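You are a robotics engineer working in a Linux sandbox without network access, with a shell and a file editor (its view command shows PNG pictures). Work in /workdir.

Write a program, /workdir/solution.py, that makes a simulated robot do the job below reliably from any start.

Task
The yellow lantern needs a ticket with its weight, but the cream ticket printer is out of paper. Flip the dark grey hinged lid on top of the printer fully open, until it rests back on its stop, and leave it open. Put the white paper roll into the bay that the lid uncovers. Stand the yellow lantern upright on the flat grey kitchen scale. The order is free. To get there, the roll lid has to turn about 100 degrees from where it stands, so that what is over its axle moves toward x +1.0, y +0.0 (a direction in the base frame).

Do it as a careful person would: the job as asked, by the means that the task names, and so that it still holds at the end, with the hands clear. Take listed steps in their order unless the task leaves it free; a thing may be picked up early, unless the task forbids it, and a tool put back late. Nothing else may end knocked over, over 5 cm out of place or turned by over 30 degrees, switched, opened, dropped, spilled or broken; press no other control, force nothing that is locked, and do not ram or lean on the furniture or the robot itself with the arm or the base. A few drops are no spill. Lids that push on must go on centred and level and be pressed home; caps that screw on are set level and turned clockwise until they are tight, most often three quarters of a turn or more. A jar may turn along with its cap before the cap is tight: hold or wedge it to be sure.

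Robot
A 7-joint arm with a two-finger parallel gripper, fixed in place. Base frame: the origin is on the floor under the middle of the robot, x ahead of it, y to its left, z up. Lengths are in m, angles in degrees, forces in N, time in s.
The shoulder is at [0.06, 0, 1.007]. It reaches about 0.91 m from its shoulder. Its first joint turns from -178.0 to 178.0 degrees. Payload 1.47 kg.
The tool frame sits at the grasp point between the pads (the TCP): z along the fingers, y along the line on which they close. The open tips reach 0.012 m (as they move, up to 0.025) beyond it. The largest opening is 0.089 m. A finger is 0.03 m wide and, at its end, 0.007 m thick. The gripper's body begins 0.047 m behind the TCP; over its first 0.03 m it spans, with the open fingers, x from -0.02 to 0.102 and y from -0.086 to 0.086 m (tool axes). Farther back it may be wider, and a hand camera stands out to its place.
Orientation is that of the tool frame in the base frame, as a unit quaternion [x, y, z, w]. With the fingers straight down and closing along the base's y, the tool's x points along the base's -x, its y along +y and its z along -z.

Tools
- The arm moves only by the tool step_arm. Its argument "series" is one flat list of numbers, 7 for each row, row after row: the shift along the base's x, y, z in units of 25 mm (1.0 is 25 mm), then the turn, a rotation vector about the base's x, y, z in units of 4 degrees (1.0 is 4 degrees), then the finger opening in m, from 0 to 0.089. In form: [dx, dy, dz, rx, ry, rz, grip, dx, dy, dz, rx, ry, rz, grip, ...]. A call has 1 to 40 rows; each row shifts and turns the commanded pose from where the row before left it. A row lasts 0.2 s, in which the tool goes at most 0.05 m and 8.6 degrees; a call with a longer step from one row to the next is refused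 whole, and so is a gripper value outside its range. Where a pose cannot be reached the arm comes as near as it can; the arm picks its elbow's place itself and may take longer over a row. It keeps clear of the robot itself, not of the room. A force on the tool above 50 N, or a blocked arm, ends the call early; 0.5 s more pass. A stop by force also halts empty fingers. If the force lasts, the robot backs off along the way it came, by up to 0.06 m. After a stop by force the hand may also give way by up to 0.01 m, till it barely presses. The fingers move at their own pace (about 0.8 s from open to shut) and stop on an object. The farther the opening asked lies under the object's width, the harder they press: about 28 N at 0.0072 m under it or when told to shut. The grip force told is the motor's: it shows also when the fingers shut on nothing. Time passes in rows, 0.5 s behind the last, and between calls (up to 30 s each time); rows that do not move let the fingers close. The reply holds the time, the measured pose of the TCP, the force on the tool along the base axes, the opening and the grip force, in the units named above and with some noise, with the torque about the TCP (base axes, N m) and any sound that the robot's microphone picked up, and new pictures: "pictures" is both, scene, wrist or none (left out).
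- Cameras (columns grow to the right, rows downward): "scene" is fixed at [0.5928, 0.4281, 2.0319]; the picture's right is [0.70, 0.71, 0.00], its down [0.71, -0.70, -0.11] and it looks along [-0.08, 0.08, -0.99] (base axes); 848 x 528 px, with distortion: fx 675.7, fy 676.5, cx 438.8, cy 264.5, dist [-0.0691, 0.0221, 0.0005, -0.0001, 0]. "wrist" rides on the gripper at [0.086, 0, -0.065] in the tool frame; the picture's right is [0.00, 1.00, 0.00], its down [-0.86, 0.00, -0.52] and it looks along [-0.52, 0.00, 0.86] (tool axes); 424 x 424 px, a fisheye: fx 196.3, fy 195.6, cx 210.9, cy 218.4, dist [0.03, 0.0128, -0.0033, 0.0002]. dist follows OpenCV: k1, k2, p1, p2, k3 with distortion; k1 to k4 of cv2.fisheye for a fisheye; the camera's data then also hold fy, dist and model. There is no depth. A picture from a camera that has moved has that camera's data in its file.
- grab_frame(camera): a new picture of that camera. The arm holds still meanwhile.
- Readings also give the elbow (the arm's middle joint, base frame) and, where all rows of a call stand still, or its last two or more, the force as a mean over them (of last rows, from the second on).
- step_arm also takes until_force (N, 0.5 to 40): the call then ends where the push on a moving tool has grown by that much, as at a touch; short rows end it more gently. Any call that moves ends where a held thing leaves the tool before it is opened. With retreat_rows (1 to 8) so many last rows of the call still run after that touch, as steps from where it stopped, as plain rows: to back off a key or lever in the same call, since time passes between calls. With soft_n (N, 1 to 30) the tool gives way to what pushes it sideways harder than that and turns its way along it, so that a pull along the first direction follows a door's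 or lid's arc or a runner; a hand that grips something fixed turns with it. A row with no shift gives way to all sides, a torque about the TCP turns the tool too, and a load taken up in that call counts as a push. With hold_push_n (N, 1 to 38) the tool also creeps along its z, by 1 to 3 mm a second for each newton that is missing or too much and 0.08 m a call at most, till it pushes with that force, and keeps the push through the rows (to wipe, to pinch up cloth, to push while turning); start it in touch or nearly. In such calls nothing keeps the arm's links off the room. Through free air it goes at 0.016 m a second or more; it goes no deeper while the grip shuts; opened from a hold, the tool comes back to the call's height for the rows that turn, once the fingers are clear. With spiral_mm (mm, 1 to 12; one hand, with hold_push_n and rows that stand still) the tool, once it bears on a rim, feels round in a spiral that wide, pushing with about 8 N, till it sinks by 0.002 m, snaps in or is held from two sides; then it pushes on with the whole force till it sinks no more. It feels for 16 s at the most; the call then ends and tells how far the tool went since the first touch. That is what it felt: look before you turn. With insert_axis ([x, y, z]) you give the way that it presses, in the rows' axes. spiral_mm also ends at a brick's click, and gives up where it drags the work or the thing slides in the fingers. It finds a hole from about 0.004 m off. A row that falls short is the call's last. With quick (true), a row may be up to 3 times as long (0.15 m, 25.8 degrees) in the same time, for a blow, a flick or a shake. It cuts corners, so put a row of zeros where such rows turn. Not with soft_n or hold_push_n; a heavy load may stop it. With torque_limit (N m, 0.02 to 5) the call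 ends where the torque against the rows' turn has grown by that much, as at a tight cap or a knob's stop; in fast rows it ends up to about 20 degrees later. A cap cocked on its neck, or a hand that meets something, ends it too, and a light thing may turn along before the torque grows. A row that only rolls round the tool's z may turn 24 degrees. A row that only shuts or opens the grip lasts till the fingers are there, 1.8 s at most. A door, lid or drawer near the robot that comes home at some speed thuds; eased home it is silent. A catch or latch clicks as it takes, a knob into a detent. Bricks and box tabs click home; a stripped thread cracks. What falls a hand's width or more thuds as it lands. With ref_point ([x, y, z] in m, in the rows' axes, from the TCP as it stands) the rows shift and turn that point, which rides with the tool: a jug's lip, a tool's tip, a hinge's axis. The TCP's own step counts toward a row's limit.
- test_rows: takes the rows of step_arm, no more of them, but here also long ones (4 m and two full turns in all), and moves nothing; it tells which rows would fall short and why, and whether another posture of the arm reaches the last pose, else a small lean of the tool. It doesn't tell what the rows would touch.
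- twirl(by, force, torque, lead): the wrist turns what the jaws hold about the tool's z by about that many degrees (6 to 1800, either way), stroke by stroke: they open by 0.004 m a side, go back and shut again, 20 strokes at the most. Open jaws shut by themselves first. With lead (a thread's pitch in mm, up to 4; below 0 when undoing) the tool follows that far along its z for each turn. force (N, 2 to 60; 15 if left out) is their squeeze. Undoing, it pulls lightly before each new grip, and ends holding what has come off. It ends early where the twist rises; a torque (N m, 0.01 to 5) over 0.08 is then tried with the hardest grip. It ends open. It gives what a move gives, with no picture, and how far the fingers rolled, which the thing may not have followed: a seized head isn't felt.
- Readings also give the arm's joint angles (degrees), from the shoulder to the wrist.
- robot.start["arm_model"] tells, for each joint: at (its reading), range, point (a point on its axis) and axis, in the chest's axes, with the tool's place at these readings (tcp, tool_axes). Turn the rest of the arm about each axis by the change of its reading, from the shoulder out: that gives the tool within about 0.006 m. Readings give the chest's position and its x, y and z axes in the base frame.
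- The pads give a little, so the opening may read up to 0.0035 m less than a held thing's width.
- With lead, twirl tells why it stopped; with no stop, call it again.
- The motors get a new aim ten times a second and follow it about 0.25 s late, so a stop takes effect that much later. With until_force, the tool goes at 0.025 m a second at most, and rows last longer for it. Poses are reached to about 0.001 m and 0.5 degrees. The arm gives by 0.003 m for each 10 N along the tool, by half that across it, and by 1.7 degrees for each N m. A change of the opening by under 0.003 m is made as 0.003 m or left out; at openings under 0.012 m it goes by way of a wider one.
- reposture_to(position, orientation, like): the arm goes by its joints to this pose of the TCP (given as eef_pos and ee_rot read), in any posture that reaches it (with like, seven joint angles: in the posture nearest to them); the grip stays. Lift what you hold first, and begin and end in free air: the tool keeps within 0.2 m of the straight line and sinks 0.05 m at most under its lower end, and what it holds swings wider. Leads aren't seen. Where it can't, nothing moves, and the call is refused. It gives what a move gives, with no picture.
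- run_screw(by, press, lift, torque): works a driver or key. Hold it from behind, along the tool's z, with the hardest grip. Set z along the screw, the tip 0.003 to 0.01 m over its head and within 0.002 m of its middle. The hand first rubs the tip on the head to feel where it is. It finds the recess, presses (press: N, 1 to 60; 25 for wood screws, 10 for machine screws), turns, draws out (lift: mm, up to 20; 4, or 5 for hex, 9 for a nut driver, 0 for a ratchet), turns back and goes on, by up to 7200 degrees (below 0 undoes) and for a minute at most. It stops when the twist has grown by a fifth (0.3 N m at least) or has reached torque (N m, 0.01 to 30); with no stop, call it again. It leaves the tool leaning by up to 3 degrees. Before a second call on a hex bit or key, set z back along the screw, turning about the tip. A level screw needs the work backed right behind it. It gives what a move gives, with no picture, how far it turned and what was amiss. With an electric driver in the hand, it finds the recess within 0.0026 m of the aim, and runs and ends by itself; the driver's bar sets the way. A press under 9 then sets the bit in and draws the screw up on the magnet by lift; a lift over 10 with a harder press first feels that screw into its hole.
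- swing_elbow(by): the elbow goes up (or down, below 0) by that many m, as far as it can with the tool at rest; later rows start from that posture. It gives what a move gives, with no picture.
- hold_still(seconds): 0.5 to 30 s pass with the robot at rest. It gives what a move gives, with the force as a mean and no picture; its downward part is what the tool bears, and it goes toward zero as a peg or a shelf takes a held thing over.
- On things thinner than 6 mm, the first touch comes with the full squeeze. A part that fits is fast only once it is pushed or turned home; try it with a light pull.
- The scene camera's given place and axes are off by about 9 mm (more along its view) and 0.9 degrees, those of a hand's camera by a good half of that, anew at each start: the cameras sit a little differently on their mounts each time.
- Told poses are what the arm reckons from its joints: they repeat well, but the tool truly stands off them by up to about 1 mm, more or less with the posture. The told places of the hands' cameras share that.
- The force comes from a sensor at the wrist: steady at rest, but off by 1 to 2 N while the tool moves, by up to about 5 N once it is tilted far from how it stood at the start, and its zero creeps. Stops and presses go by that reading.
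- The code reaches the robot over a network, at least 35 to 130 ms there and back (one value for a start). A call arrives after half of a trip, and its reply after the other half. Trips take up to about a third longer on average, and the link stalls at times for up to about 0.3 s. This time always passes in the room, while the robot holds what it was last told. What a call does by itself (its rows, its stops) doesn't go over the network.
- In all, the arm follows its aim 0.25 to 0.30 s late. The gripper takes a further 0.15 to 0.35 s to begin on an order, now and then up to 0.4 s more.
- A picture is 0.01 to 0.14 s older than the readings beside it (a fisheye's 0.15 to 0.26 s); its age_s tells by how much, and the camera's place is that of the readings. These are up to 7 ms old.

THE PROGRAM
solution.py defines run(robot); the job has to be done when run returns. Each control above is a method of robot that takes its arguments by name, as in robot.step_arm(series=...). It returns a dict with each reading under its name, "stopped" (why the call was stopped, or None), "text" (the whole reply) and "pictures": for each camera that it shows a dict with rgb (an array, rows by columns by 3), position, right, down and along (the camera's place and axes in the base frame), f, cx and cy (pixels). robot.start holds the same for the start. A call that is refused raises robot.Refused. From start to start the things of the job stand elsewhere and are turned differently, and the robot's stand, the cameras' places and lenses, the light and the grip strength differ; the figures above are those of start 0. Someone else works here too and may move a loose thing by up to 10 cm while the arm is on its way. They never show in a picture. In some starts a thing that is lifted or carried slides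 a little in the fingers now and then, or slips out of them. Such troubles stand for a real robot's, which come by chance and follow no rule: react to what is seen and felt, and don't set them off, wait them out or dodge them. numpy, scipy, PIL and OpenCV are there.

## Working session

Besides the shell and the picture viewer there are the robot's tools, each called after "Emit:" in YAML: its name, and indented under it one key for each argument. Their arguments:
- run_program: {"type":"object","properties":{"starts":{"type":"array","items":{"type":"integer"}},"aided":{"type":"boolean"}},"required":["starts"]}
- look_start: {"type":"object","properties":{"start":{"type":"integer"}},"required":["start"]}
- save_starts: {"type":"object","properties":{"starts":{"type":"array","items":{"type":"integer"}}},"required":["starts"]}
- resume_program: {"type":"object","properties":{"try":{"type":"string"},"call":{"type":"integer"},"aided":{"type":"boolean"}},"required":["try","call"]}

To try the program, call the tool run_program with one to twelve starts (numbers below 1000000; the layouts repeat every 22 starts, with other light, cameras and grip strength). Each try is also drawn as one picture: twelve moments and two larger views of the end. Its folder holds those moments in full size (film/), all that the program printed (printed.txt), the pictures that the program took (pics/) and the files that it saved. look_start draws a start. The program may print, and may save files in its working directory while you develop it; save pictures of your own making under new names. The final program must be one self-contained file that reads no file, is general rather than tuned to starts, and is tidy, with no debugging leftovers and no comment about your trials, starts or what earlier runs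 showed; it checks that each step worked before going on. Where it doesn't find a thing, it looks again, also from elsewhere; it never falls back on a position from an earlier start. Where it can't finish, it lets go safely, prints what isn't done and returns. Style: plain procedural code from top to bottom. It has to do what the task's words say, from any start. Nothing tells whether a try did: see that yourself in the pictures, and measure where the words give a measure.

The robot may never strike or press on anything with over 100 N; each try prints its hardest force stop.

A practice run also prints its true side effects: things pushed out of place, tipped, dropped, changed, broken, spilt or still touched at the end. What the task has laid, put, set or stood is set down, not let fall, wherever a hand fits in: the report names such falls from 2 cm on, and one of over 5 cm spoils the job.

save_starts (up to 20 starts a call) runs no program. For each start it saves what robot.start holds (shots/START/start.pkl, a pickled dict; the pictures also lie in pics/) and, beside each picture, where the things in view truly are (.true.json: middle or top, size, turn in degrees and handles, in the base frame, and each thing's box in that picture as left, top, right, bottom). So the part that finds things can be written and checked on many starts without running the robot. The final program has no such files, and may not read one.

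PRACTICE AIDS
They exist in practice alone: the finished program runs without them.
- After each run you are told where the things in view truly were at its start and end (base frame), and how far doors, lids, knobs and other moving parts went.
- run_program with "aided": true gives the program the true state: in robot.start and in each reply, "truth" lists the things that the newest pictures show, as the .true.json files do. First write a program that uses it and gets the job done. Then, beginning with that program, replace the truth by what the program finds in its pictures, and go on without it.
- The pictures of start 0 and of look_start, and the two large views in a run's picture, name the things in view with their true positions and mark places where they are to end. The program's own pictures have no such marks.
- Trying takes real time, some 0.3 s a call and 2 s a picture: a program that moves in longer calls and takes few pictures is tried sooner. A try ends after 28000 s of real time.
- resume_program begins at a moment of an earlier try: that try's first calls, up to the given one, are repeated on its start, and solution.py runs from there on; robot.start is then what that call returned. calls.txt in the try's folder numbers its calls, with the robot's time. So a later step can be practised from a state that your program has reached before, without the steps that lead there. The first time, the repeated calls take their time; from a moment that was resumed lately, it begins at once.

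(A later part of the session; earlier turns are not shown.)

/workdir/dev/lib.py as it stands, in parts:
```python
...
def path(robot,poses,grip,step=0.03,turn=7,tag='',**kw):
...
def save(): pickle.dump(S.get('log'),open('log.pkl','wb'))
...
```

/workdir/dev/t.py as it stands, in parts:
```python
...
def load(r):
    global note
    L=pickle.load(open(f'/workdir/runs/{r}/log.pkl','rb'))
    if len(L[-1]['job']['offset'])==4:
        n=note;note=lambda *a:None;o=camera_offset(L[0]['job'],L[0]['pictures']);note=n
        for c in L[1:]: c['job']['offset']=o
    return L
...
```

Emit:
run_program:
  starts: [221,222,223,224,225,226,227,228,229,230,231]
  aided: false

```text
start 221: the program ran to its end; ended at 201 s after 103 calls; force stops 0; side effects: none; picture: runs/023_start221/film.png
truly, at the start (base frame, m): roll lid middle [0.758, -0.134, 0.99], turned to -0.0 degrees (shut 0.0, open 100.0); ticket paper roll middle [0.503, -0.064, 0.93], turned -11.0 degrees; yellow tealight lantern middle [0.511, 0.31, 0.967], turned 121.0 degrees; kitchen scale pan top [0.805, 0.214, 0.918], turned -135.0 degrees; olive cockroach spray can middle [0.279, -0.347, 1.215], turned -153.0 degrees; clear key middle [0.667, -0.066, 0.992], slid to -0.0 (shut 0.0, open 0.003); print key middle [0.699, -0.034, 0.992], slid to -0.0 (shut 0.0, open 0.003); olive cockroach spray can middle [0.647, -0.23, 1.017], turned -135.0 degrees; solar wall light box middle [0.359, -0.341, 1.523], turned -135.0 degrees
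truly, at the end (base frame, m): roll lid middle [0.818, -0.192, 1.056], turned to 100.0 degrees (shut 0.0, open 100.0); ticket paper roll middle [0.764, -0.136, 0.942], turned -56.0 degrees; yellow tealight lantern middle [0.806, 0.215, 0.985], turned 107.0 degrees; kitchen scale pan top [0.805, 0.214, 0.918], turned -135.0 degrees; clear key middle [0.669, -0.068, 0.992], slid to -0.0 (shut 0.0, open 0.003); print key middle [0.701, -0.036, 0.992], slid to -0.0 (shut 0.0, open 0.003); printer power switch middle [0.782, 0.046, 0.991], slid to 0.0 (shut 0.0, open 0.012); kitchen scale tare button middle [0.692, 0.248, 0.919], slid to -0.0 (shut 0.0, open 0.002); price ticket printer middle [0.752, -0.045, 1.017], turned -135.0 degrees; olive cockroach spray can middle [0.647, -0.23, 1.017], turned -135.0 degrees; kitchen scale middle [0.792, 0.226, 0.909], turned -135.0 degrees
truly, parts that move: roll lid turns from 0 (shut) to 100 (open) degrees: -0 at the start, -0 to 100 on the way, 100 at the end; clear key slides from 0 (shut) to 3 (open) mm: -0 at the start, -0 to -0 on the way, -0 at the end; print key slides from 0 (shut) to 3 (open) mm: -0 at the start, -0 to -0 on the way, -0 at the end; printer power switch slides from 0 (shut) to 12 (open) mm: 0 at the start, 0 to 0 on the way, 0 at the end; kitchen scale tare button slides from 0 (shut) to 2 (open) mm: -0 at the start, -0 to -0 on the way, -0 at the end; test box door turns from 0 (shut) to 115 (open) degrees: 0 at the start, 0 to 0 on the way, 0 at the end
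Done: the lantern upright on the scale
Done: the lid fully open
Done: the roll set down in the bay

start 222: the program ran to its end; ended at 180 s after 91 calls; force stops 0; side effects: none; picture: runs/023_start222/film.png
truly, at the start (base frame, m): roll lid middle [0.793, -0.169, 0.99], turned to -0.0 degrees (shut 0.0, open 100.0); ticket paper roll middle [0.603, -0.16, 0.93], turned 66.0 degrees; yellow tealight lantern middle [0.581, 0.119, 0.967], turned 174.0 degrees; kitchen scale pan top [0.84, 0.178, 0.918], turned -135.0 degrees
truly, at the end (base frame, m): roll lid middle [0.853, -0.228, 1.056], turned to 100.0 degrees (shut 0.0, open 100.0); ticket paper roll middle [0.799, -0.171, 0.942], turned 27.0 degrees; yellow tealight lantern middle [0.84, 0.179, 0.985], turned -167.0 degrees; kitchen scale pan top [0.84, 0.178, 0.918], turned -135.0 degrees; clear key middle [0.705, -0.104, 0.992], slid to -0.0 (shut 0.0, open 0.003); print key middle [0.736, -0.072, 0.992], slid to -0.0 (shut 0.0, open 0.003); printer power switch middle [0.817, 0.01, 0.991], slid to 0.0 (shut 0.0, open 0.012); kitchen scale tare button middle [0.728, 0.213, 0.919], slid to -0.0 (shut 0.0, open 0.002); price ticket printer middle [0.788, -0.081, 1.017], turned -135.0 degrees; olive cockroach spray can middle [0.682, -0.265, 1.017], turned -135.0 degrees; kitchen scale middle [0.827, 0.191, 0.909], turned -135.0 degrees
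truly, parts that move: roll lid turns from 0 (shut) to 100 (open) degrees: -0 at the start, -0 to 100 on the way, 100 at the end; clear key slides from 0 (shut) to 3 (open) mm: -0 at the start, -0 to -0 on the way, -0 at the end; print key slides from 0 (shut) to 3 (open) mm: -0 at the start, -0 to -0 on the way, -0 at the end; kitchen scale tare button slides from 0 (shut) to 2 (open) mm: -0 at the start, -0 to -0 on the way, -0 at the end; printer power switch slides from 0 (shut) to 12 (open) mm: -0 at the start, -0 to -0 on the way, 0 at the end; test box door turns from 0 (shut) to 115 (open) degrees: 0 at the start, 0 to 0 on the way, 0 at the end
Done: the lantern upright on the scale
Done: the lid fully open
Done: the roll set down in the bay

start 223: the program ran to its end; ended at 170 s after 86 calls; force stops 0; side effects: none; picture: runs/023_start223/film.png
truly, at the start (base frame, m): roll lid middle [0.793, -0.169, 0.99], turned to -0.0 degrees (shut 0.0, open 100.0); ticket paper roll middle [0.527, 0.039, 0.93], turned -14.0 degrees; yellow tealight lantern middle [0.417, 0.127, 0.967], turned -4.0 degrees; kitchen scale pan top [0.84, 0.178, 0.918], turned -135.0 degrees; olive cockroach spray can middle [0.315, -0.382, 1.215], turned -153.0 degrees
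truly, at the end (base frame, m): roll lid middle [0.854, -0.228, 1.056], turned to 100.0 degrees (shut 0.0, open 100.0); ticket paper roll middle [0.801, -0.171, 0.942], turned -64.0 degrees; yellow tealight lantern middle [0.841, 0.18, 0.985], turned -76.0 degrees; kitchen scale pan top [0.84, 0.178, 0.918], turned -135.0 degrees; clear key middle [0.705, -0.104, 0.992], slid to -0.0 (shut 0.0, open 0.003); print key middle [0.737, -0.072, 0.992], slid to -0.0 (shut 0.0, open 0.003); printer power switch middle [0.818, 0.01, 0.991], slid to 0.0 (shut 0.0, open 0.012); kitchen scale tare button middle [0.728, 0.213, 0.919], slid to -0.0 (shut 0.0, open 0.002); price ticket printer middle [0.788, -0.081, 1.017], turned -135.0 degrees; olive cockroach spray can middle [0.682, -0.265, 1.017], turned -135.0 degrees; kitchen scale middle [0.827, 0.191, 0.909], turned -135.0 degrees
truly, parts that move: roll lid turns from 0 (shut) to 100 (open) degrees: -0 at the start, -0 to 100 on the way, 100 at the end; clear key slides from 0 (shut) to 3 (open) mm: -0 at the start, -0 to -0 on the way, -0 at the end; print key slides from 0 (shut) to 3 (open) mm: -0 at the start, -0 to -0 on the way, -0 at the end; kitchen scale tare button slides from 0 (shut) to 2 (open) mm: -0 at the start, -0 to -0 on the way, -0 at the end; printer power switch slides from 0 (shut) to 12 (open) mm: 0 at the start, 0 to 0 on the way, 0 at the end; test box door turns from 0 (shut) to 115 (open) degrees: 0 at the start, 0 to 0 on the way, 0 at the end
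Done: the lantern upright on the scale
Done: the lid fully open
Done: the roll set down in the bay

start 224: the program ran to its end; ended at 175 s after 85 calls; force stops 0; side effects: none; picture: runs/023_start224/film.png
truly, at the start (base frame, m): roll lid middle [0.793, -0.169, 0.99], turned to -0.0 degrees (shut 0.0, open 100.0); ticket paper roll middle [0.543, -0.14, 0.93], turned -134.0 degrees; yellow tealight lantern middle [0.652, 0.276, 0.967], turned -31.0 degrees; kitchen scale pan top [0.84, 0.178, 0.918], turned -135.0 degrees; olive cockroach spray can middle [0.315, -0.382, 1.215], turned -153.0 degrees; solar wall light box middle [0.255, -0.388, 1.523], turned -135.0 degrees; olive cockroach spray can middle [0.324, -0.458, 1.215], turned -133.0 degrees; solar wall light box middle [0.394, -0.377, 1.523], turned -135.0 degrees; solar wall light box middle [0.294, -0.426, 1.523], turned -136.0 degrees; solar wall light box middle [0.434, -0.413, 1.523], turned -134.0 degrees; solar wall light box middle [0.33, -0.466, 1.523], turned -134.0 degrees; olive cockroach spray can middle [0.333, -0.526, 1.215], turned -148.0 degrees; olive cockroach spray can middle [0.47, -0.478, 1.215], turned -151.0 degrees; solar garland box middle [0.137, -0.484, 1.507], turned -135.0 degrees; olive cockroach spray can middle [0.281, -0.542, 1.215], turned -148.0 degrees; olive cockroach spray can middle [0.43, -0.519, 1.215], turned -124.0 degrees
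truly, at the end (base frame, m): roll lid middle [0.853, -0.228, 1.056], turned to 100.0 degrees (shut 0.0, open 100.0); ticket paper roll middle [0.801, -0.171, 0.942], turned -166.0 degrees; printer roll bay top [0.802, -0.172, 0.912], turned -135.0 degrees; yellow tealight lantern middle [0.84, 0.177, 0.985], turned -77.0 degrees; kitchen scale pan top [0.84, 0.178, 0.918], turned -135.0 degrees; clear key middle [0.705, -0.104, 0.992], slid to -0.0 (shut 0.0, open 0.003); print key middle [0.736, -0.072, 0.992], slid to -0.0 (shut 0.0, open 0.003); printer power switch middle [0.817, 0.01, 0.991], slid to 0.0 (shut 0.0, open 0.012); kitchen scale tare button middle [0.728, 0.213, 0.919], slid to -0.0 (shut 0.0, open 0.002); price ticket printer middle [0.788, -0.08, 1.017], turned -135.0 degrees; olive cockroach spray can middle [0.682, -0.265, 1.017], turned -135.0 degrees; kitchen scale middle [0.827, 0.191, 0.909], turned -135.0 degrees
truly, parts that move: roll lid turns from 0 (shut) to 100 (open) degrees: -0 at the start, -0 to 100 on the way, 100 at the end; clear key slides from 0 (shut) to 3 (open) mm: -0 at the start, -0 to -0 on the way, -0 at the end; print key slides from 0 (shut) to 3 (open) mm: -0 at the start, -0 to -0 on the way, -0 at the end; printer power switch slides from 0 (shut) to 12 (open) mm: 0 at the start, 0 to 0 on the way, 0 at the end; kitchen scale tare button slides from 0 (shut) to 2 (open) mm: -0 at the start, -0 to -0 on the way, -0 at the end; test box door turns from 0 (shut) to 115 (open) degrees: 0 at the start, 0 to 0 on the way, 0 at the end
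Done: the lantern upright on the scale
Done: the lid fully open
Done: the roll set down in the bay

start 225: the program ran to its end; ended at 162 s after 84 calls; force stops 0; side effects: none; picture: runs/023_start225/film.png
truly, at the start (base frame, m): roll lid middle [0.793, -0.169, 0.99], turned to -0.0 degrees (shut 0.0, open 100.0); ticket paper roll middle [0.508, -0.026, 0.93], turned -132.0 degrees; yellow tealight lantern middle [0.592, 0.172, 0.967], turned 123.0 degrees; kitchen scale pan top [0.84, 0.178, 0.918], turned -135.0 degrees
truly, at the end (base frame, m): roll lid middle [0.852, -0.228, 1.056], turned to 100.0 degrees (shut 0.0, open 100.0); ticket paper roll middle [0.8, -0.173, 0.942], turned -172.0 degrees; yellow tealight lantern middle [0.84, 0.178, 0.985], turned 103.0 degrees; kitchen scale pan top [0.84, 0.178, 0.918], turned -135.0 degrees; clear key middle [0.704, -0.104, 0.992], slid to -0.0 (shut 0.0, open 0.003); print key middle [0.736, -0.072, 0.992], slid to -0.0 (shut 0.0, open 0.003); printer power switch middle [0.817, 0.01, 0.991], slid to 0.0 (shut 0.0, open 0.012); kitchen scale tare button middle [0.728, 0.213, 0.919], slid to -0.0 (shut 0.0, open 0.002); price ticket printer middle [0.787, -0.08, 1.017], turned -135.0 degrees; olive cockroach spray can middle [0.682, -0.265, 1.017], turned -135.0 degrees; kitchen scale middle [0.827, 0.191, 0.909], turned -135.0 degrees
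truly, parts that move: roll lid turns from 0 (shut) to 100 (open) degrees: -0 at the start, -0 to 100 on the way, 100 at the end; clear key slides from 0 (shut) to 3 (open) mm: -0 at the start, -0 to -0 on the way, -0 at the end; print key slides from 0 (shut) to 3 (open) mm: -0 at the start, -0 to -0 on the way, -0 at the end; printer power switch slides from 0 (shut) to 12 (open) mm: 0 at the start, 0 to 0 on the way, 0 at the end; kitchen scale tare button slides from 0 (shut) to 2 (open) mm: -0 at the start, -0 to -0 on the way, -0 at the end; test box door turns from 0 (shut) to 115 (open) degrees: 0 at the start, 0 to 0 on the way, 0 at the end
Done: the lantern upright on the scale
Done: the lid fully open
Done: the roll set down in the bay

start 226: the program ran to its end; ended at 181 s after 89 calls; force stops 0; side effects: none; picture: runs/023_start226/film.png
truly, at the start (base frame, m): roll lid middle [0.793, -0.098, 0.99], turned to -0.0 degrees (shut 0.0, open 100.0); ticket paper roll middle [0.571, -0.083, 0.93], turned 70.0 degrees; yellow tealight lantern middle [0.643, 0.147, 0.967], turned 14.0 degrees; kitchen scale pan top [0.84, 0.249, 0.918], turned -135.0 degrees; olive cockroach spray can middle [0.315, -0.312, 1.215], turned -153.0 degrees; olive cockroach spray can middle [0.324, -0.387, 1.215], turned -133.0 degrees; olive cockroach spray can middle [0.47, -0.408, 1.215], turned -151.0 degrees; olive cockroach spray can middle [0.333, -0.456, 1.215], turned -148.0 degrees; solar wall light box middle [0.255, -0.317, 1.523], turned -135.0 degrees; solar wall light box middle [0.394, -0.306, 1.523], turned -135.0 degrees; olive cockroach spray can middle [0.43, -0.448, 1.215], turned -124.0 degrees; olive cockroach spray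 can middle [0.281, -0.471, 1.215], turned -148.0 degrees; bulk hose coupler pack middle [0.294, -0.296, 0.915], turned -125.0 degrees; olive cockroach spray can middle [0.196, -0.484, 1.215], turned -101.0 degrees; solar wall light box middle [0.434, -0.342, 1.523], turned -134.0 degrees; olive cockroach spray can middle [0.512, -0.449, 1.215], turned 178.0 degrees
truly, at the end (base frame, m): roll lid middle [0.854, -0.157, 1.056], turned to 100.0 degrees (shut 0.0, open 100.0); ticket paper roll middle [0.801, -0.1, 0.942], turned 35.0 degrees; printer roll bay top [0.802, -0.1, 0.912], turned -135.0 degrees; yellow tealight lantern middle [0.839, 0.25, 0.985], turned 18.0 degrees; kitchen scale pan top [0.84, 0.249, 0.918], turned -135.0 degrees; clear key middle [0.705, -0.032, 0.992], slid to -0.0 (shut 0.0, open 0.003); print key middle [0.737, 0.0, 0.992], slid to -0.0 (shut 0.0, open 0.003); printer power switch middle [0.818, 0.081, 0.991], slid to 0.0 (shut 0.0, open 0.012); kitchen scale tare button middle [0.728, 0.284, 0.919], slid to -0.0 (shut 0.0, open 0.002); price ticket printer middle [0.788, -0.009, 1.017], turned -135.0 degrees; olive cockroach spray can middle [0.682, -0.194, 1.017], turned -135.0 degrees; kitchen scale middle [0.827, 0.262, 0.909], turned -135.0 degrees
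truly, parts that move: roll lid turns from 0 (shut) to 100 (open) degrees: -0 at the start, -0 to 100 on the way, 100 at the end; clear key slides from 0 (shut) to 3 (open) mm: -0 at the start, -0 to -0 on the way, -0 at the end; print key slides from 0 (shut) to 3 (open) mm: -0 at the start, -0 to -0 on the way, -0 at the end; printer power switch slides from 0 (shut) to 12 (open) mm: 0 at the start, 0 to 0 on the way, 0 at the end; kitchen scale tare button slides from 0 (shut) to 2 (open) mm: -0 at the start, -0 to -0 on the way, -0 at the end; test box door turns from 0 (shut) to 115 (open) degrees: 0 at the start, 0 to 0 on the way, 0 at the end
Done: the lantern upright on the scale
Done: the lid fully open
Done: the roll set down in the bay

start 227: the program ran to its end; ended at 205 s after 108 calls; force stops 0; side effects: none; picture: runs/023_start227/film.png
truly, at the start (base frame, m): roll lid middle [0.793, -0.169, 0.99], turned to -0.0 degrees (shut 0.0, open 100.0); ticket paper roll middle [0.521, -0.087, 0.93], turned 29.0 degrees; yellow tealight lantern middle [0.473, 0.098, 0.967], turned -105.0 degrees; kitchen scale pan top [0.84, 0.178, 0.918], turned -135.0 degrees
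truly, at the end (base frame, m): roll lid middle [0.852, -0.228, 1.056], turned to 100.0 degrees (shut 0.0, open 100.0); ticket paper roll middle [0.798, -0.171, 0.942], turned -10.0 degrees; printer roll bay top [0.801, -0.171, 0.912], turned -135.0 degrees; yellow tealight lantern middle [0.841, 0.179, 0.985], turned -77.0 degrees; kitchen scale pan top [0.84, 0.178, 0.918], turned -135.0 degrees; clear key middle [0.704, -0.103, 0.992], slid to -0.0 (shut 0.0, open 0.003); print key middle [0.736, -0.071, 0.992], slid to -0.0 (shut 0.0, open 0.003); printer power switch middle [0.817, 0.01, 0.991], slid to 0.0 (shut 0.0, open 0.012); kitchen scale tare button middle [0.728, 0.213, 0.919], slid to -0.0 (shut 0.0, open 0.002); price ticket printer middle [0.787, -0.08, 1.017], turned -135.0 degrees; olive cockroach spray can middle [0.682, -0.265, 1.017], turned -135.0 degrees; kitchen scale middle [0.827, 0.191, 0.909], turned -135.0 degrees
truly, parts that move: roll lid turns from 0 (shut) to 100 (open) degrees: -0 at the start, -0 to 100 on the way, 100 at the end; clear key slides from 0 (shut) to 3 (open) mm: -0 at the start, -0 to -0 on the way, -0 at the end; print key slides from 0 (shut) to 3 (open) mm: -0 at the start, -0 to -0 on the way, -0 at the end; kitchen scale tare button slides from 0 (shut) to 2 (open) mm: -0 at the start, -0 to -0 on the way, -0 at the end; printer power switch slides from 0 (shut) to 12 (open) mm: 0 at the start, 0 to 0 on the way, 0 at the end; test box door turns from 0 (shut) to 115 (open) degrees: 0 at the start, 0 to 0 on the way, 0 at the end
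Done: the lantern upright on the scale
Done: the lid fully open
Done: the roll set down in the bay

start 228: the program ran to its end; ended at 181 s after 94 calls; force stops 0; side effects: none; picture: runs/023_start228/film.png
truly, at the start (base frame, m): roll lid middle [0.793, -0.169, 0.99], turned to -0.0 degrees (shut 0.0, open 100.0); ticket paper roll middle [0.518, 0.149, 0.93], turned 86.0 degrees; yellow tealight lantern middle [0.593, 0.023, 0.967], turned 63.0 degrees; kitchen scale pan top [0.84, 0.178, 0.918], turned -135.0 degrees; olive cockroach spray can middle [0.315, -0.382, 1.215], turned -153.0 degrees; olive cockroach spray can middle [0.324, -0.458, 1.215], turned -133.0 degrees; olive cockroach spray can middle [0.47, -0.478, 1.215], turned -151.0 degrees; solar wall light box middle [0.394, -0.377, 1.523], turned -135.0 degrees; solar wall light box middle [0.255, -0.388, 1.523], turned -135.0 degrees; olive cockroach spray can middle [0.333, -0.526, 1.215], turned -148.0 degrees; olive cockroach spray can middle [0.43, -0.519, 1.215], turned -124.0 degrees; bulk hose coupler pack middle [0.294, -0.367, 0.915], turned -125.0 degrees; solar wall light box middle [0.434, -0.413, 1.523], turned -134.0 degrees; solar wall light box middle [0.294, -0.426, 1.523], turned -136.0 degrees; olive cockroach spray can middle [0.682, -0.265, 1.017], turned -135.0 degrees; olive cockroach spray can middle [0.281, -0.542, 1.215], turned -148.0 degrees
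truly, at the end (base frame, m): roll lid middle [0.853, -0.227, 1.056], turned to 100.0 degrees (shut 0.0, open 100.0); ticket paper roll middle [0.8, -0.17, 0.942], turned 23.0 degrees; printer roll bay top [0.802, -0.171, 0.912], turned -135.0 degrees; yellow tealight lantern middle [0.84, 0.179, 0.985], turned 103.0 degrees; kitchen scale pan top [0.84, 0.178, 0.918], turned -135.0 degrees; clear key middle [0.704, -0.103, 0.992], slid to -0.0 (shut 0.0, open 0.003); print key middle [0.736, -0.071, 0.992], slid to -0.0 (shut 0.0, open 0.003); printer power switch middle [0.817, 0.01, 0.991], slid to 0.0 (shut 0.0, open 0.012); kitchen scale tare button middle [0.728, 0.213, 0.919], slid to -0.0 (shut 0.0, open 0.002); price ticket printer middle [0.787, -0.08, 1.017], turned -135.0 degrees; olive cockroach spray can middle [0.682, -0.265, 1.017], turned -135.0 degrees; kitchen scale middle [0.827, 0.191, 0.909], turned -135.0 degrees
truly, parts that move: roll lid turns from 0 (shut) to 100 (open) degrees: -0 at the start, -0 to 100 on the way, 100 at the end; clear key slides from 0 (shut) to 3 (open) mm: -0 at the start, -0 to -0 on the way, -0 at the end; print key slides from 0 (shut) to 3 (open) mm: -0 at the start, -0 to -0 on the way, -0 at the end; kitchen scale tare button slides from 0 (shut) to 2 (open) mm: -0 at the start, -0 to -0 on the way, -0 at the end; printer power switch slides from 0 (shut) to 12 (open) mm: 0 at the start, 0 to 0 on the way, 0 at the end; test box door turns from 0 (shut) to 115 (open) degrees: 0 at the start, 0 to 0 on the way, 0 at the end
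Done: the lantern upright on the scale
Done: the lid fully open
Done: the roll set down in the bay

start 229: the program ran to its end; ended at 191 s after 100 calls; force stops 0; side effects: none; picture: runs/023_start229/film.png
truly, at the start (base frame, m): roll lid middle [0.491, -0.631, 0.99], turned to -0.0 degrees (shut 0.0, open 100.0); ticket paper roll middle [0.324, -0.358, 0.93], turned 93.0 degrees; yellow tealight lantern middle [0.478, -0.247, 0.967], turned 109.0 degrees; kitchen scale pan top [0.77, -0.418, 0.918], turned 180.0 degrees; olive cockroach spray can middle [0.002, -0.443, 1.215], turned 162.0 degrees
truly, at the end (base frame, m): roll lid middle [0.492, -0.714, 1.056], turned to 100.0 degrees (shut 0.0, open 100.0); ticket paper roll middle [0.494, -0.636, 0.942], turned 57.0 degrees; yellow tealight lantern middle [0.769, -0.418, 0.985], turned 149.0 degrees; kitchen scale pan top [0.77, -0.418, 0.918], turned 180.0 degrees; clear key middle [0.475, -0.522, 0.992], slid to -0.0 (shut 0.0, open 0.003); print key middle [0.52, -0.521, 0.992], slid to -0.0 (shut 0.0, open 0.003); printer power switch middle [0.635, -0.521, 0.991], slid to 0.0 (shut 0.0, open 0.012); kitchen scale tare button middle [0.715, -0.314, 0.919], slid to -0.0 (shut 0.0, open 0.002); price ticket printer middle [0.55, -0.564, 1.017], turned -180.0 degrees; olive cockroach spray can middle [0.345, -0.62, 1.017], turned 180.0 degrees; kitchen scale middle [0.77, -0.4, 0.909], turned 180.0 degrees
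truly, parts that move: roll lid turns from 0 (shut) to 100 (open) degrees: -0 at the start, -0 to 100 on the way, 100 at the end; clear key slides from 0 (shut) to 3 (open) mm: -0 at the start, -0 to -0 on the way, -0 at the end; print key slides from 0 (shut) to 3 (open) mm: -0 at the start, -0 to -0 on the way, -0 at the end; kitchen scale tare button slides from 0 (shut) to 2 (open) mm: -0 at the start, -0 to -0 on the way, -0 at the end; printer power switch slides from 0 (shut) to 12 (open) mm: 0 at the start, 0 to 0 on the way, 0 at the end; test box door turns from 0 (shut) to 115 (open) degrees: 0 at the start, 0 to 0 on the way, 0 at the end
Done: the lantern upright on the scale
Done: the lid fully open
Done: the roll set down in the bay

start 230: the program ran to its end; ended at 187 s after 87 calls; force stops 0; side effects: none; picture: runs/023_start230/film.png
truly, at the start (base frame, m): roll lid middle [0.758, -0.134, 0.99], turned to -0.0 degrees (shut 0.0, open 100.0); ticket paper roll middle [0.433, 0.213, 0.93], turned -130.0 degrees; yellow tealight lantern middle [0.421, 0.049, 0.967], turned -157.0 degrees; kitchen scale pan top [0.805, 0.214, 0.918], turned -135.0 degrees; olive cockroach spray can middle [0.279, -0.347, 1.215], turned -153.0 degrees; clear key middle [0.667, -0.066, 0.992], slid to -0.0 (shut 0.0, open 0.003); print key middle [0.699, -0.034, 0.992], slid to -0.0 (shut 0.0, open 0.003); olive cockroach spray can middle [0.647, -0.23, 1.017], turned -135.0 degrees
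truly, at the end (base frame, m): roll lid middle [0.819, -0.192, 1.056], turned to 100.0 degrees (shut 0.0, open 100.0); ticket paper roll middle [0.764, -0.136, 0.942], turned 176.0 degrees; yellow tealight lantern middle [0.804, 0.214, 0.985], turned -73.0 degrees; kitchen scale pan top [0.805, 0.214, 0.918], turned -135.0 degrees; clear key middle [0.67, -0.068, 0.992], slid to -0.0 (shut 0.0, open 0.003); print key middle [0.702, -0.036, 0.992], slid to -0.0 (shut 0.0, open 0.003); printer power switch middle [0.783, 0.045, 0.991], slid to 0.0 (shut 0.0, open 0.012); kitchen scale tare button middle [0.692, 0.248, 0.919], slid to -0.0 (shut 0.0, open 0.002); price ticket printer middle [0.753, -0.045, 1.017], turned -135.0 degrees; olive cockroach spray can middle [0.647, -0.23, 1.017], turned -135.0 degrees; kitchen scale middle [0.792, 0.226, 0.909], turned -135.0 degrees; top ticket cabinet drawer middle [0.62, 0.158, 0.779], slid to 0.0 (shut 0.0, open 0.475)
truly, parts that move: roll lid turns from 0 (shut) to 100 (open) degrees: -0 at the start, -0 to 100 on the way, 100 at the end; clear key slides from 0 (shut) to 3 (open) mm: -0 at the start, -0 to -0 on the way, -0 at the end; print key slides from 0 (shut) to 3 (open) mm: -0 at the start, -0 to -0 on the way, -0 at the end; printer power switch slides from 0 (shut) to 12 (open) mm: 0 at the start, 0 to 0 on the way, 0 at the end; kitchen scale tare button slides from 0 (shut) to 2 (open) mm: -0 at the start, -0 to -0 on the way, -0 at the end; test box door turns from 0 (shut) to 115 (open) degrees: 0 at the start, 0 to 0 on the way, 0 at the end; top ticket cabinet drawer slides from 0 (shut) to 475 (open) mm: 0 at the start, 0 to 0 on the way, 0 at the end
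Done: the lantern upright on the scale
Done: the lid fully open
Done: the roll set down in the bay

start 231: the program ran to its end; ended at 202 s after 102 calls; force stops 0; side effects: none; picture: runs/023_start231/film.png
truly, at the start (base frame, m): roll lid middle [0.793, -0.169, 0.99], turned to -0.0 degrees (shut 0.0, open 100.0); ticket paper roll middle [0.479, -0.041, 0.93], turned 43.0 degrees; yellow tealight lantern middle [0.41, 0.034, 0.967], turned -179.0 degrees; kitchen scale pan top [0.84, 0.178, 0.918], turned -135.0 degrees
truly, at the end (base frame, m): roll lid middle [0.853, -0.228, 1.056], turned to 100.0 degrees (shut 0.0, open 100.0); ticket paper roll middle [0.798, -0.172, 0.942], turned 34.0 degrees; printer roll bay top [0.802, -0.171, 0.912], turned -135.0 degrees; yellow tealight lantern middle [0.841, 0.178, 0.985], turned -167.0 degrees; kitchen scale pan top [0.84, 0.178, 0.918], turned -135.0 degrees; clear key middle [0.704, -0.103, 0.992], slid to -0.0 (shut 0.0, open 0.003); print key middle [0.736, -0.071, 0.992], slid to -0.0 (shut 0.0, open 0.003); printer power switch middle [0.817, 0.01, 0.991], slid to 0.0 (shut 0.0, open 0.012); kitchen scale tare button middle [0.728, 0.213, 0.919], slid to -0.0 (shut 0.0, open 0.002); price ticket printer middle [0.787, -0.08, 1.017], turned -135.0 degrees; olive cockroach spray can middle [0.682, -0.265, 1.017], turned -135.0 degrees; kitchen scale middle [0.827, 0.191, 0.909], turned -135.0 degrees
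truly, parts that move: roll lid turns from 0 (shut) to 100 (open) degrees: -0 at the start, -0 to 100 on the way, 100 at the end; clear key slides from 0 (shut) to 3 (open) mm: -0 at the start, -0 to -0 on the way, -0 at the end; print key slides from 0 (shut) to 3 (open) mm: -0 at the start, -0 to -0 on the way, -0 at the end; kitchen scale tare button slides from 0 (shut) to 2 (open) mm: -0 at the start, -0 to -0 on the way, -0 at the end; printer power switch slides from 0 (shut) to 12 (open) mm: 0 at the start, 0 to 0 on the way, 0 at the end; test box door turns from 0 (shut) to 115 (open) degrees: 0 at the start, 0 to 0 on the way, 0 at the end
Done: the lantern upright on the scale
Done: the lid fully open
Done: the roll set down in the bay
```

```bash
cd /workdir
ls runs/023_start227 runs/023_start227/pics | head -30; cat runs/023_start227/pics/005_wrist.json 2>/dev/null | head -c 700
```

```text
runs/023_start227:
calls.txt
film
film.png
pics
printed.txt
solution.py

runs/023_start227/pics:
000_scene.json
000_scene.png
000_wrist.json
000_wrist.png
002_wrist.json
002_wrist.png
005_wrist.json
005_wrist.png
007_wrist.json
007_wrist.png
009_wrist.json
009_wrist.png
015_wrist.json
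015_wrist.png
020_wrist.json
020_wrist.png
022_wrist.json
022_wrist.png
025_wrist.json
025_wrist.png
027_wrist.json
{"position": [0.5995, 0.0877, 1.2949], "right": [0.1604, -0.987, -0.0004], "down": [-0.9809, -0.1595, 0.1113], "along": [-0.1099, -0.0175, -0.9937], "f": 196.3, "cx": 210.9, "cy": 218.4, "fy": 195.6, "dist": [0.03, 0.0128, -0.0033, 0.0002], "model": "fisheye", "age_s": 0.202}
```

View /workdir/runs/023_start227/film.png

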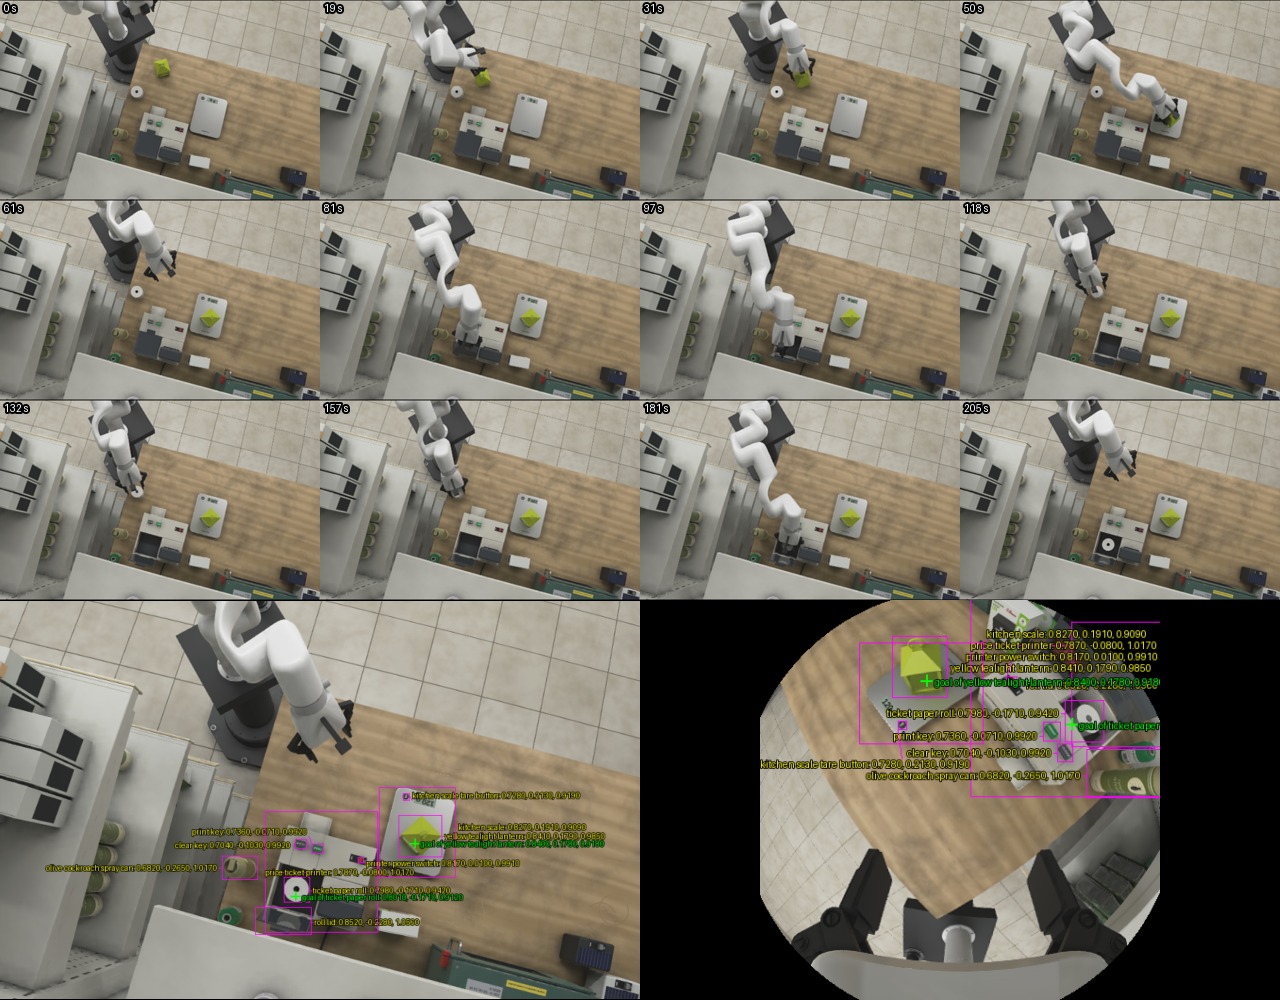

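```bash
cd /workdir && md5sum solution.py dev/final_v1.py && ls runs | tail -15 && for s in 221 227 229 231; do echo "=== $s"; ls runs/023_start$s; cat runs/023_start$s/printed.txt; wc -l runs/023_start$s/calls.txt; ls runs/023_start$s/pics | grep png | tr '\n' ' '; echo; done
```

```text
e1fa54b20855fba363a335d7d5a482f8  solution.py
e1fa54b20855fba363a335d7d5a482f8  dev/final_v1.py
022_start107
022_start108
022_start109
022_start110
023_start221
023_start222
023_start223
023_start224
023_start225
023_start226
023_start227
023_start228
023_start229
023_start230
023_start231
=== 221
calls.txt
film
film.png
pics
printed.txt
solution.py
Done: the lantern upright on the scale
Done: the lid fully open
Done: the roll set down in the bay
103 runs/023_start221/calls.txt
000_scene.png 000_wrist.png 002_wrist.png 005_wrist.png 007_wrist.png 009_wrist.png 015_wrist.png 017_wrist.png 020_wrist.png 022_wrist.png 030_wrist.png 035_wrist.png 038_wrist.png 040_wrist.png 043_wrist.png 047_wrist.png 049_wrist.png 057_wrist.png 060_wrist.png 062_wrist.png 075_wrist.png 083_wrist.png 086_wrist.png 088_wrist.png 091_wrist.png 095_wrist.png 098_wrist.png 100_wrist.png 102_wrist.png 106_wrist.png 108_wrist.png 111_wrist.png 119_wrist.png 122_wrist.png 124_wrist.png 126_wrist.png 
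=== 227
calls.txt
film
film.png
pics
printed.txt
solution.py
Done: the lantern upright on the scale
Done: the lid fully open
Done: the roll set down in the bay
108 runs/023_start227/calls.txt
000_scene.png 000_wrist.png 002_wrist.png 005_wrist.png 007_wrist.png 009_wrist.png 015_wrist.png 020_wrist.png 022_wrist.png 025_wrist.png 027_wrist.png 031_wrist.png 034_wrist.png 044_wrist.png 046_wrist.png 049_wrist.png 062_wrist.png 070_wrist.png 072_wrist.png 075_wrist.png 079_wrist.png 082_wrist.png 084_wrist.png 086_wrist.png 094_wrist.png 098_wrist.png 102_wrist.png 105_wrist.png 107_wrist.png 109_wrist.png 113_wrist.png 115_wrist.png 118_wrist.png 126_wrist.png 129_wrist.png 131_wrist.png 133_wrist.png 
=== 229
calls.txt
film
film.png
pics
printed.txt
solution.py
Done: the lantern upright on the scale
Done: the lid fully open
Done: the roll set down in the bay
100 runs/023_start229/calls.txt
000_scene.png 000_wrist.png 002_wrist.png 005_wrist.png 007_wrist.png 009_wrist.png 015_wrist.png 017_wrist.png 020_wrist.png 022_wrist.png 026_wrist.png 029_wrist.png 038_wrist.png 041_wrist.png 044_wrist.png 057_wrist.png 065_wrist.png 067_wrist.png 070_wrist.png 072_wrist.png 077_wrist.png 079_wrist.png 082_wrist.png 084_wrist.png 088_wrist.png 091_wrist.png 093_wrist.png 100_wrist.png 117_wrist.png 120_wrist.png 123_wrist.png 125_wrist.png 
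=== 231
calls.txt
film
film.png
pics
printed.txt
solution.py
Done: the lantern upright on the scale
Done: the lid fully open
Done: the roll set down in the bay
102 runs/023_start231/calls.txt
000_scene.png 000_wrist.png 002_wrist.png 005_wrist.png 007_wrist.png 009_wrist.png 015_wrist.png 017_wrist.png 020_wrist.png 022_wrist.png 030_wrist.png 035_wrist.png 038_wrist.png 040_wrist.png 043_wrist.png 047_wrist.png 049_wrist.png 059_wrist.png 062_wrist.png 065_wrist.png 078_wrist.png 086_wrist.png 088_wrist.png 091_wrist.png 095_wrist.png 098_wrist.png 100_wrist.png 102_wrist.png 106_wrist.png 108_wrist.png 111_wrist.png 120_wrist.png 123_wrist.png 126_wrist.png 128_wrist.png 
```

```bash
cd /workdir && cut -c1-220 runs/023_start227/calls.txt
```

```text
1 4.1 s step_arm
2 4.1 s grab_frame
3 7.9 s reposture_to
4 8.8 s step_arm
5 10.6 s step_arm
6 11.4 s step_arm
7 12.7 s step_arm
8 13.5 s step_arm
9 14.9 s step_arm
10 14.9 s test_rows
11 18.9 s step_arm
12 19.8 s step_arm
13 20.7 s step_arm
14 20.8 s test_rows
15 24.8 s step_arm
16 25.6 s step_arm
17 27.9 s step_arm
18 28.8 s step_arm
19 31.1 s step_arm
20 31.9 s step_arm
21 34.3 s step_arm
22 35.1 s step_arm
23 36.8 s step_arm
24 40.6 s step_arm
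25 41.5 s step_arm
26 44.2 s step_arm
27 45.0 s step_arm
28 48.5 s step_arm
29 49.8 s step_arm
30 51.2 s step_arm
31 56.0 s step_arm
32 59.2 s step_arm
33 61.1 s reposture_to
34 61.9 s step_arm
35 65.7 s step_arm
36 66.5 s step_arm
37 68.7 s step_arm
38 69.5 s step_arm
39 71.4 s step_arm
40 74.1 s step_arm
41 75.4 s step_arm
42 76.2 s step_arm
43 77.7 s step_arm
44 81.1 s step_arm
45 82.5 s step_arm
46 84.1 s step_arm
47 87.8 s step_arm
48 88.6 s step_arm
49 90.9 s step_arm
50 96.5 s step_arm
51 99.2 s step_arm
52 100.2 s step_arm
53 103.4 s step_arm
54 104.2 s step_arm
55 105.8 s step_arm
56 106.6 s step_arm
57 110.2 s step_arm
58 111.0 s step_arm
59 112.0 s step_arm
60 112.1 s test_rows
61 114.7 s step_arm
62 115.5 s step_arm
63 117.8 s step_arm
64 118.6 s step_arm
65 120.9 s step_arm
66 121.7 s step_arm
67 124.0 s step_arm
68 124.8 s step_arm
69 126.4 s step_arm
70 127.7 s step_arm
71 129.1 s step_arm
72 132.4 s step_arm
73 135.3 s step_arm
74 136.1 s step_arm
75 139.7 s step_arm
76 140.8 s reposture_to
77 141.6 s step_arm
78 142.7 s step_arm
79 142.7 s test_rows
80 145.3 s step_arm
81 146.2 s step_arm
82 148.4 s step_arm
83 149.2 s step_arm
84 151.5 s step_arm
85 152.3 s step_arm
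86 154.6 s step_arm
87 155.4 s step_arm
88 157.1 s step_arm
89 158.3 s step_arm
90 159.1 s step_arm
91 164.4 s step_arm
92 165.3 s step_arm
93 170.8 s step_arm
94 171.6 s step_arm
95 175.8 s step_arm
96 179.5 s step_arm
97 180.7 s step_arm
98 182.1 s step_arm
99 186.6 s step_arm
100 189.0 s step_arm
101 189.8 s step_arm
102 193.4 s step_arm
103 194.2 s step_arm
104 198.0 s step_arm
105 198.8 s step_arm
106 200.4 s step_arm
107 201.2 s step_arm
108 204.8 s step_arm
```

```bash
cd /workdir && mkdir -p dev/sheets && cat > dev/sheet_last.py <<'E'
import sys,glob,os,json
from PIL import Image, ImageDraw
for s in (221,227,229,231):
    fs=sorted(glob.glob(f'runs/023_start{s}/pics/*_wrist.png'))
    W=260; cols=7; rows=(len(fs)+cols-1)//cols
    im=Image.new('RGB',(W*cols,W*rows))
    for i,f in enumerate(fs):
        p=Image.open(f).convert('RGB').resize((W,W))
        d=ImageDraw.Draw(p)
        j=json.load(open(f.replace('.png','.json')))
        pos=j.get('position')
        d.rectangle([0,0,W,14],fill='black')
        d.text((2,1),os.path.basename(f)[:3]+' '+(' '.join('%.3f'%v for v in pos) if pos else ''),fill='yellow')
        im.paste(p,((i%cols)*W,(i//cols)*W))
    im.save(f'dev/sheets/last_{s}.png')
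E
python3 dev/sheet_last.py; ls dev/sheets | tail; grep -n "^def " solution.py | tail -50
```

```text
last_221.png
last_227.png
last_229.png
last_231.png
635:def bearing(job, point):
640:def sweep(job, start, goal):
655:def travel(job, goal, height):
662:def touch_down(job, lowest):
674:def clearance(job, pose, others, load=(0.0, 0.0)):
689:def awkwardness(job, pose, hover, others):
698:def best_grasp(job, grasps, others):
709:def low_path(job, goal, hang, load, others):
726:def rest_of(job, poses):
731:def carry(job, poses, width, **options):
744:def find_room(job):
759:def lookout(job, index):
764:def leave_shelves(job):
777:def take_plain_posture(job, goal):
788:def get_ready(job):
800:def go_to_main_lookout(job):
808:def survey(job, sight):
820:def update_printer(job, view):
830:def update_scale(job, view):
837:def roll_anywhere(job, view):
841:def face_printer(job):
856:def pick_up(job, thing, sight, grasps, width, others):
884:def let_go(job, opening, back=0.0):
891:def give_up_hold(job):
899:def way_to_free_place(job, others):
905:def may_try(job, step):
913:def lean_toward(lantern, heading):
918:def lantern_grasps(lantern):
931:def study_lantern(job, middle):
949:def locate_lantern(job, view):
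965:def is_on_pan(job, lantern):
970:def put_on_scale(job, tilt, others):
994:def fetch_lantern(job, lantern, others):
1007:def stand_lantern(job):
1024:def raise_lid(job, angle):
1051:def push_lid(job, force):
1068:def open_lid(job):
1089:def roll_grasps(job, roll):
1098:def has_slid(job, view):
1106:def way_to_bay(job):
1110:def cross_deck(job, direction):
1116:def bring_to_printer(job, others):
1128:def lower_into_bay(job):
1140:def put_in_bay(job):
1156:def stand_roll_up(job, others):
1162:def fetch_roll(job, roll, others):
1174:def retake_roll(job, roll, others):
1193:def locate_roll(job):
1205:def load_roll(job):
1222:def run(robot):
```

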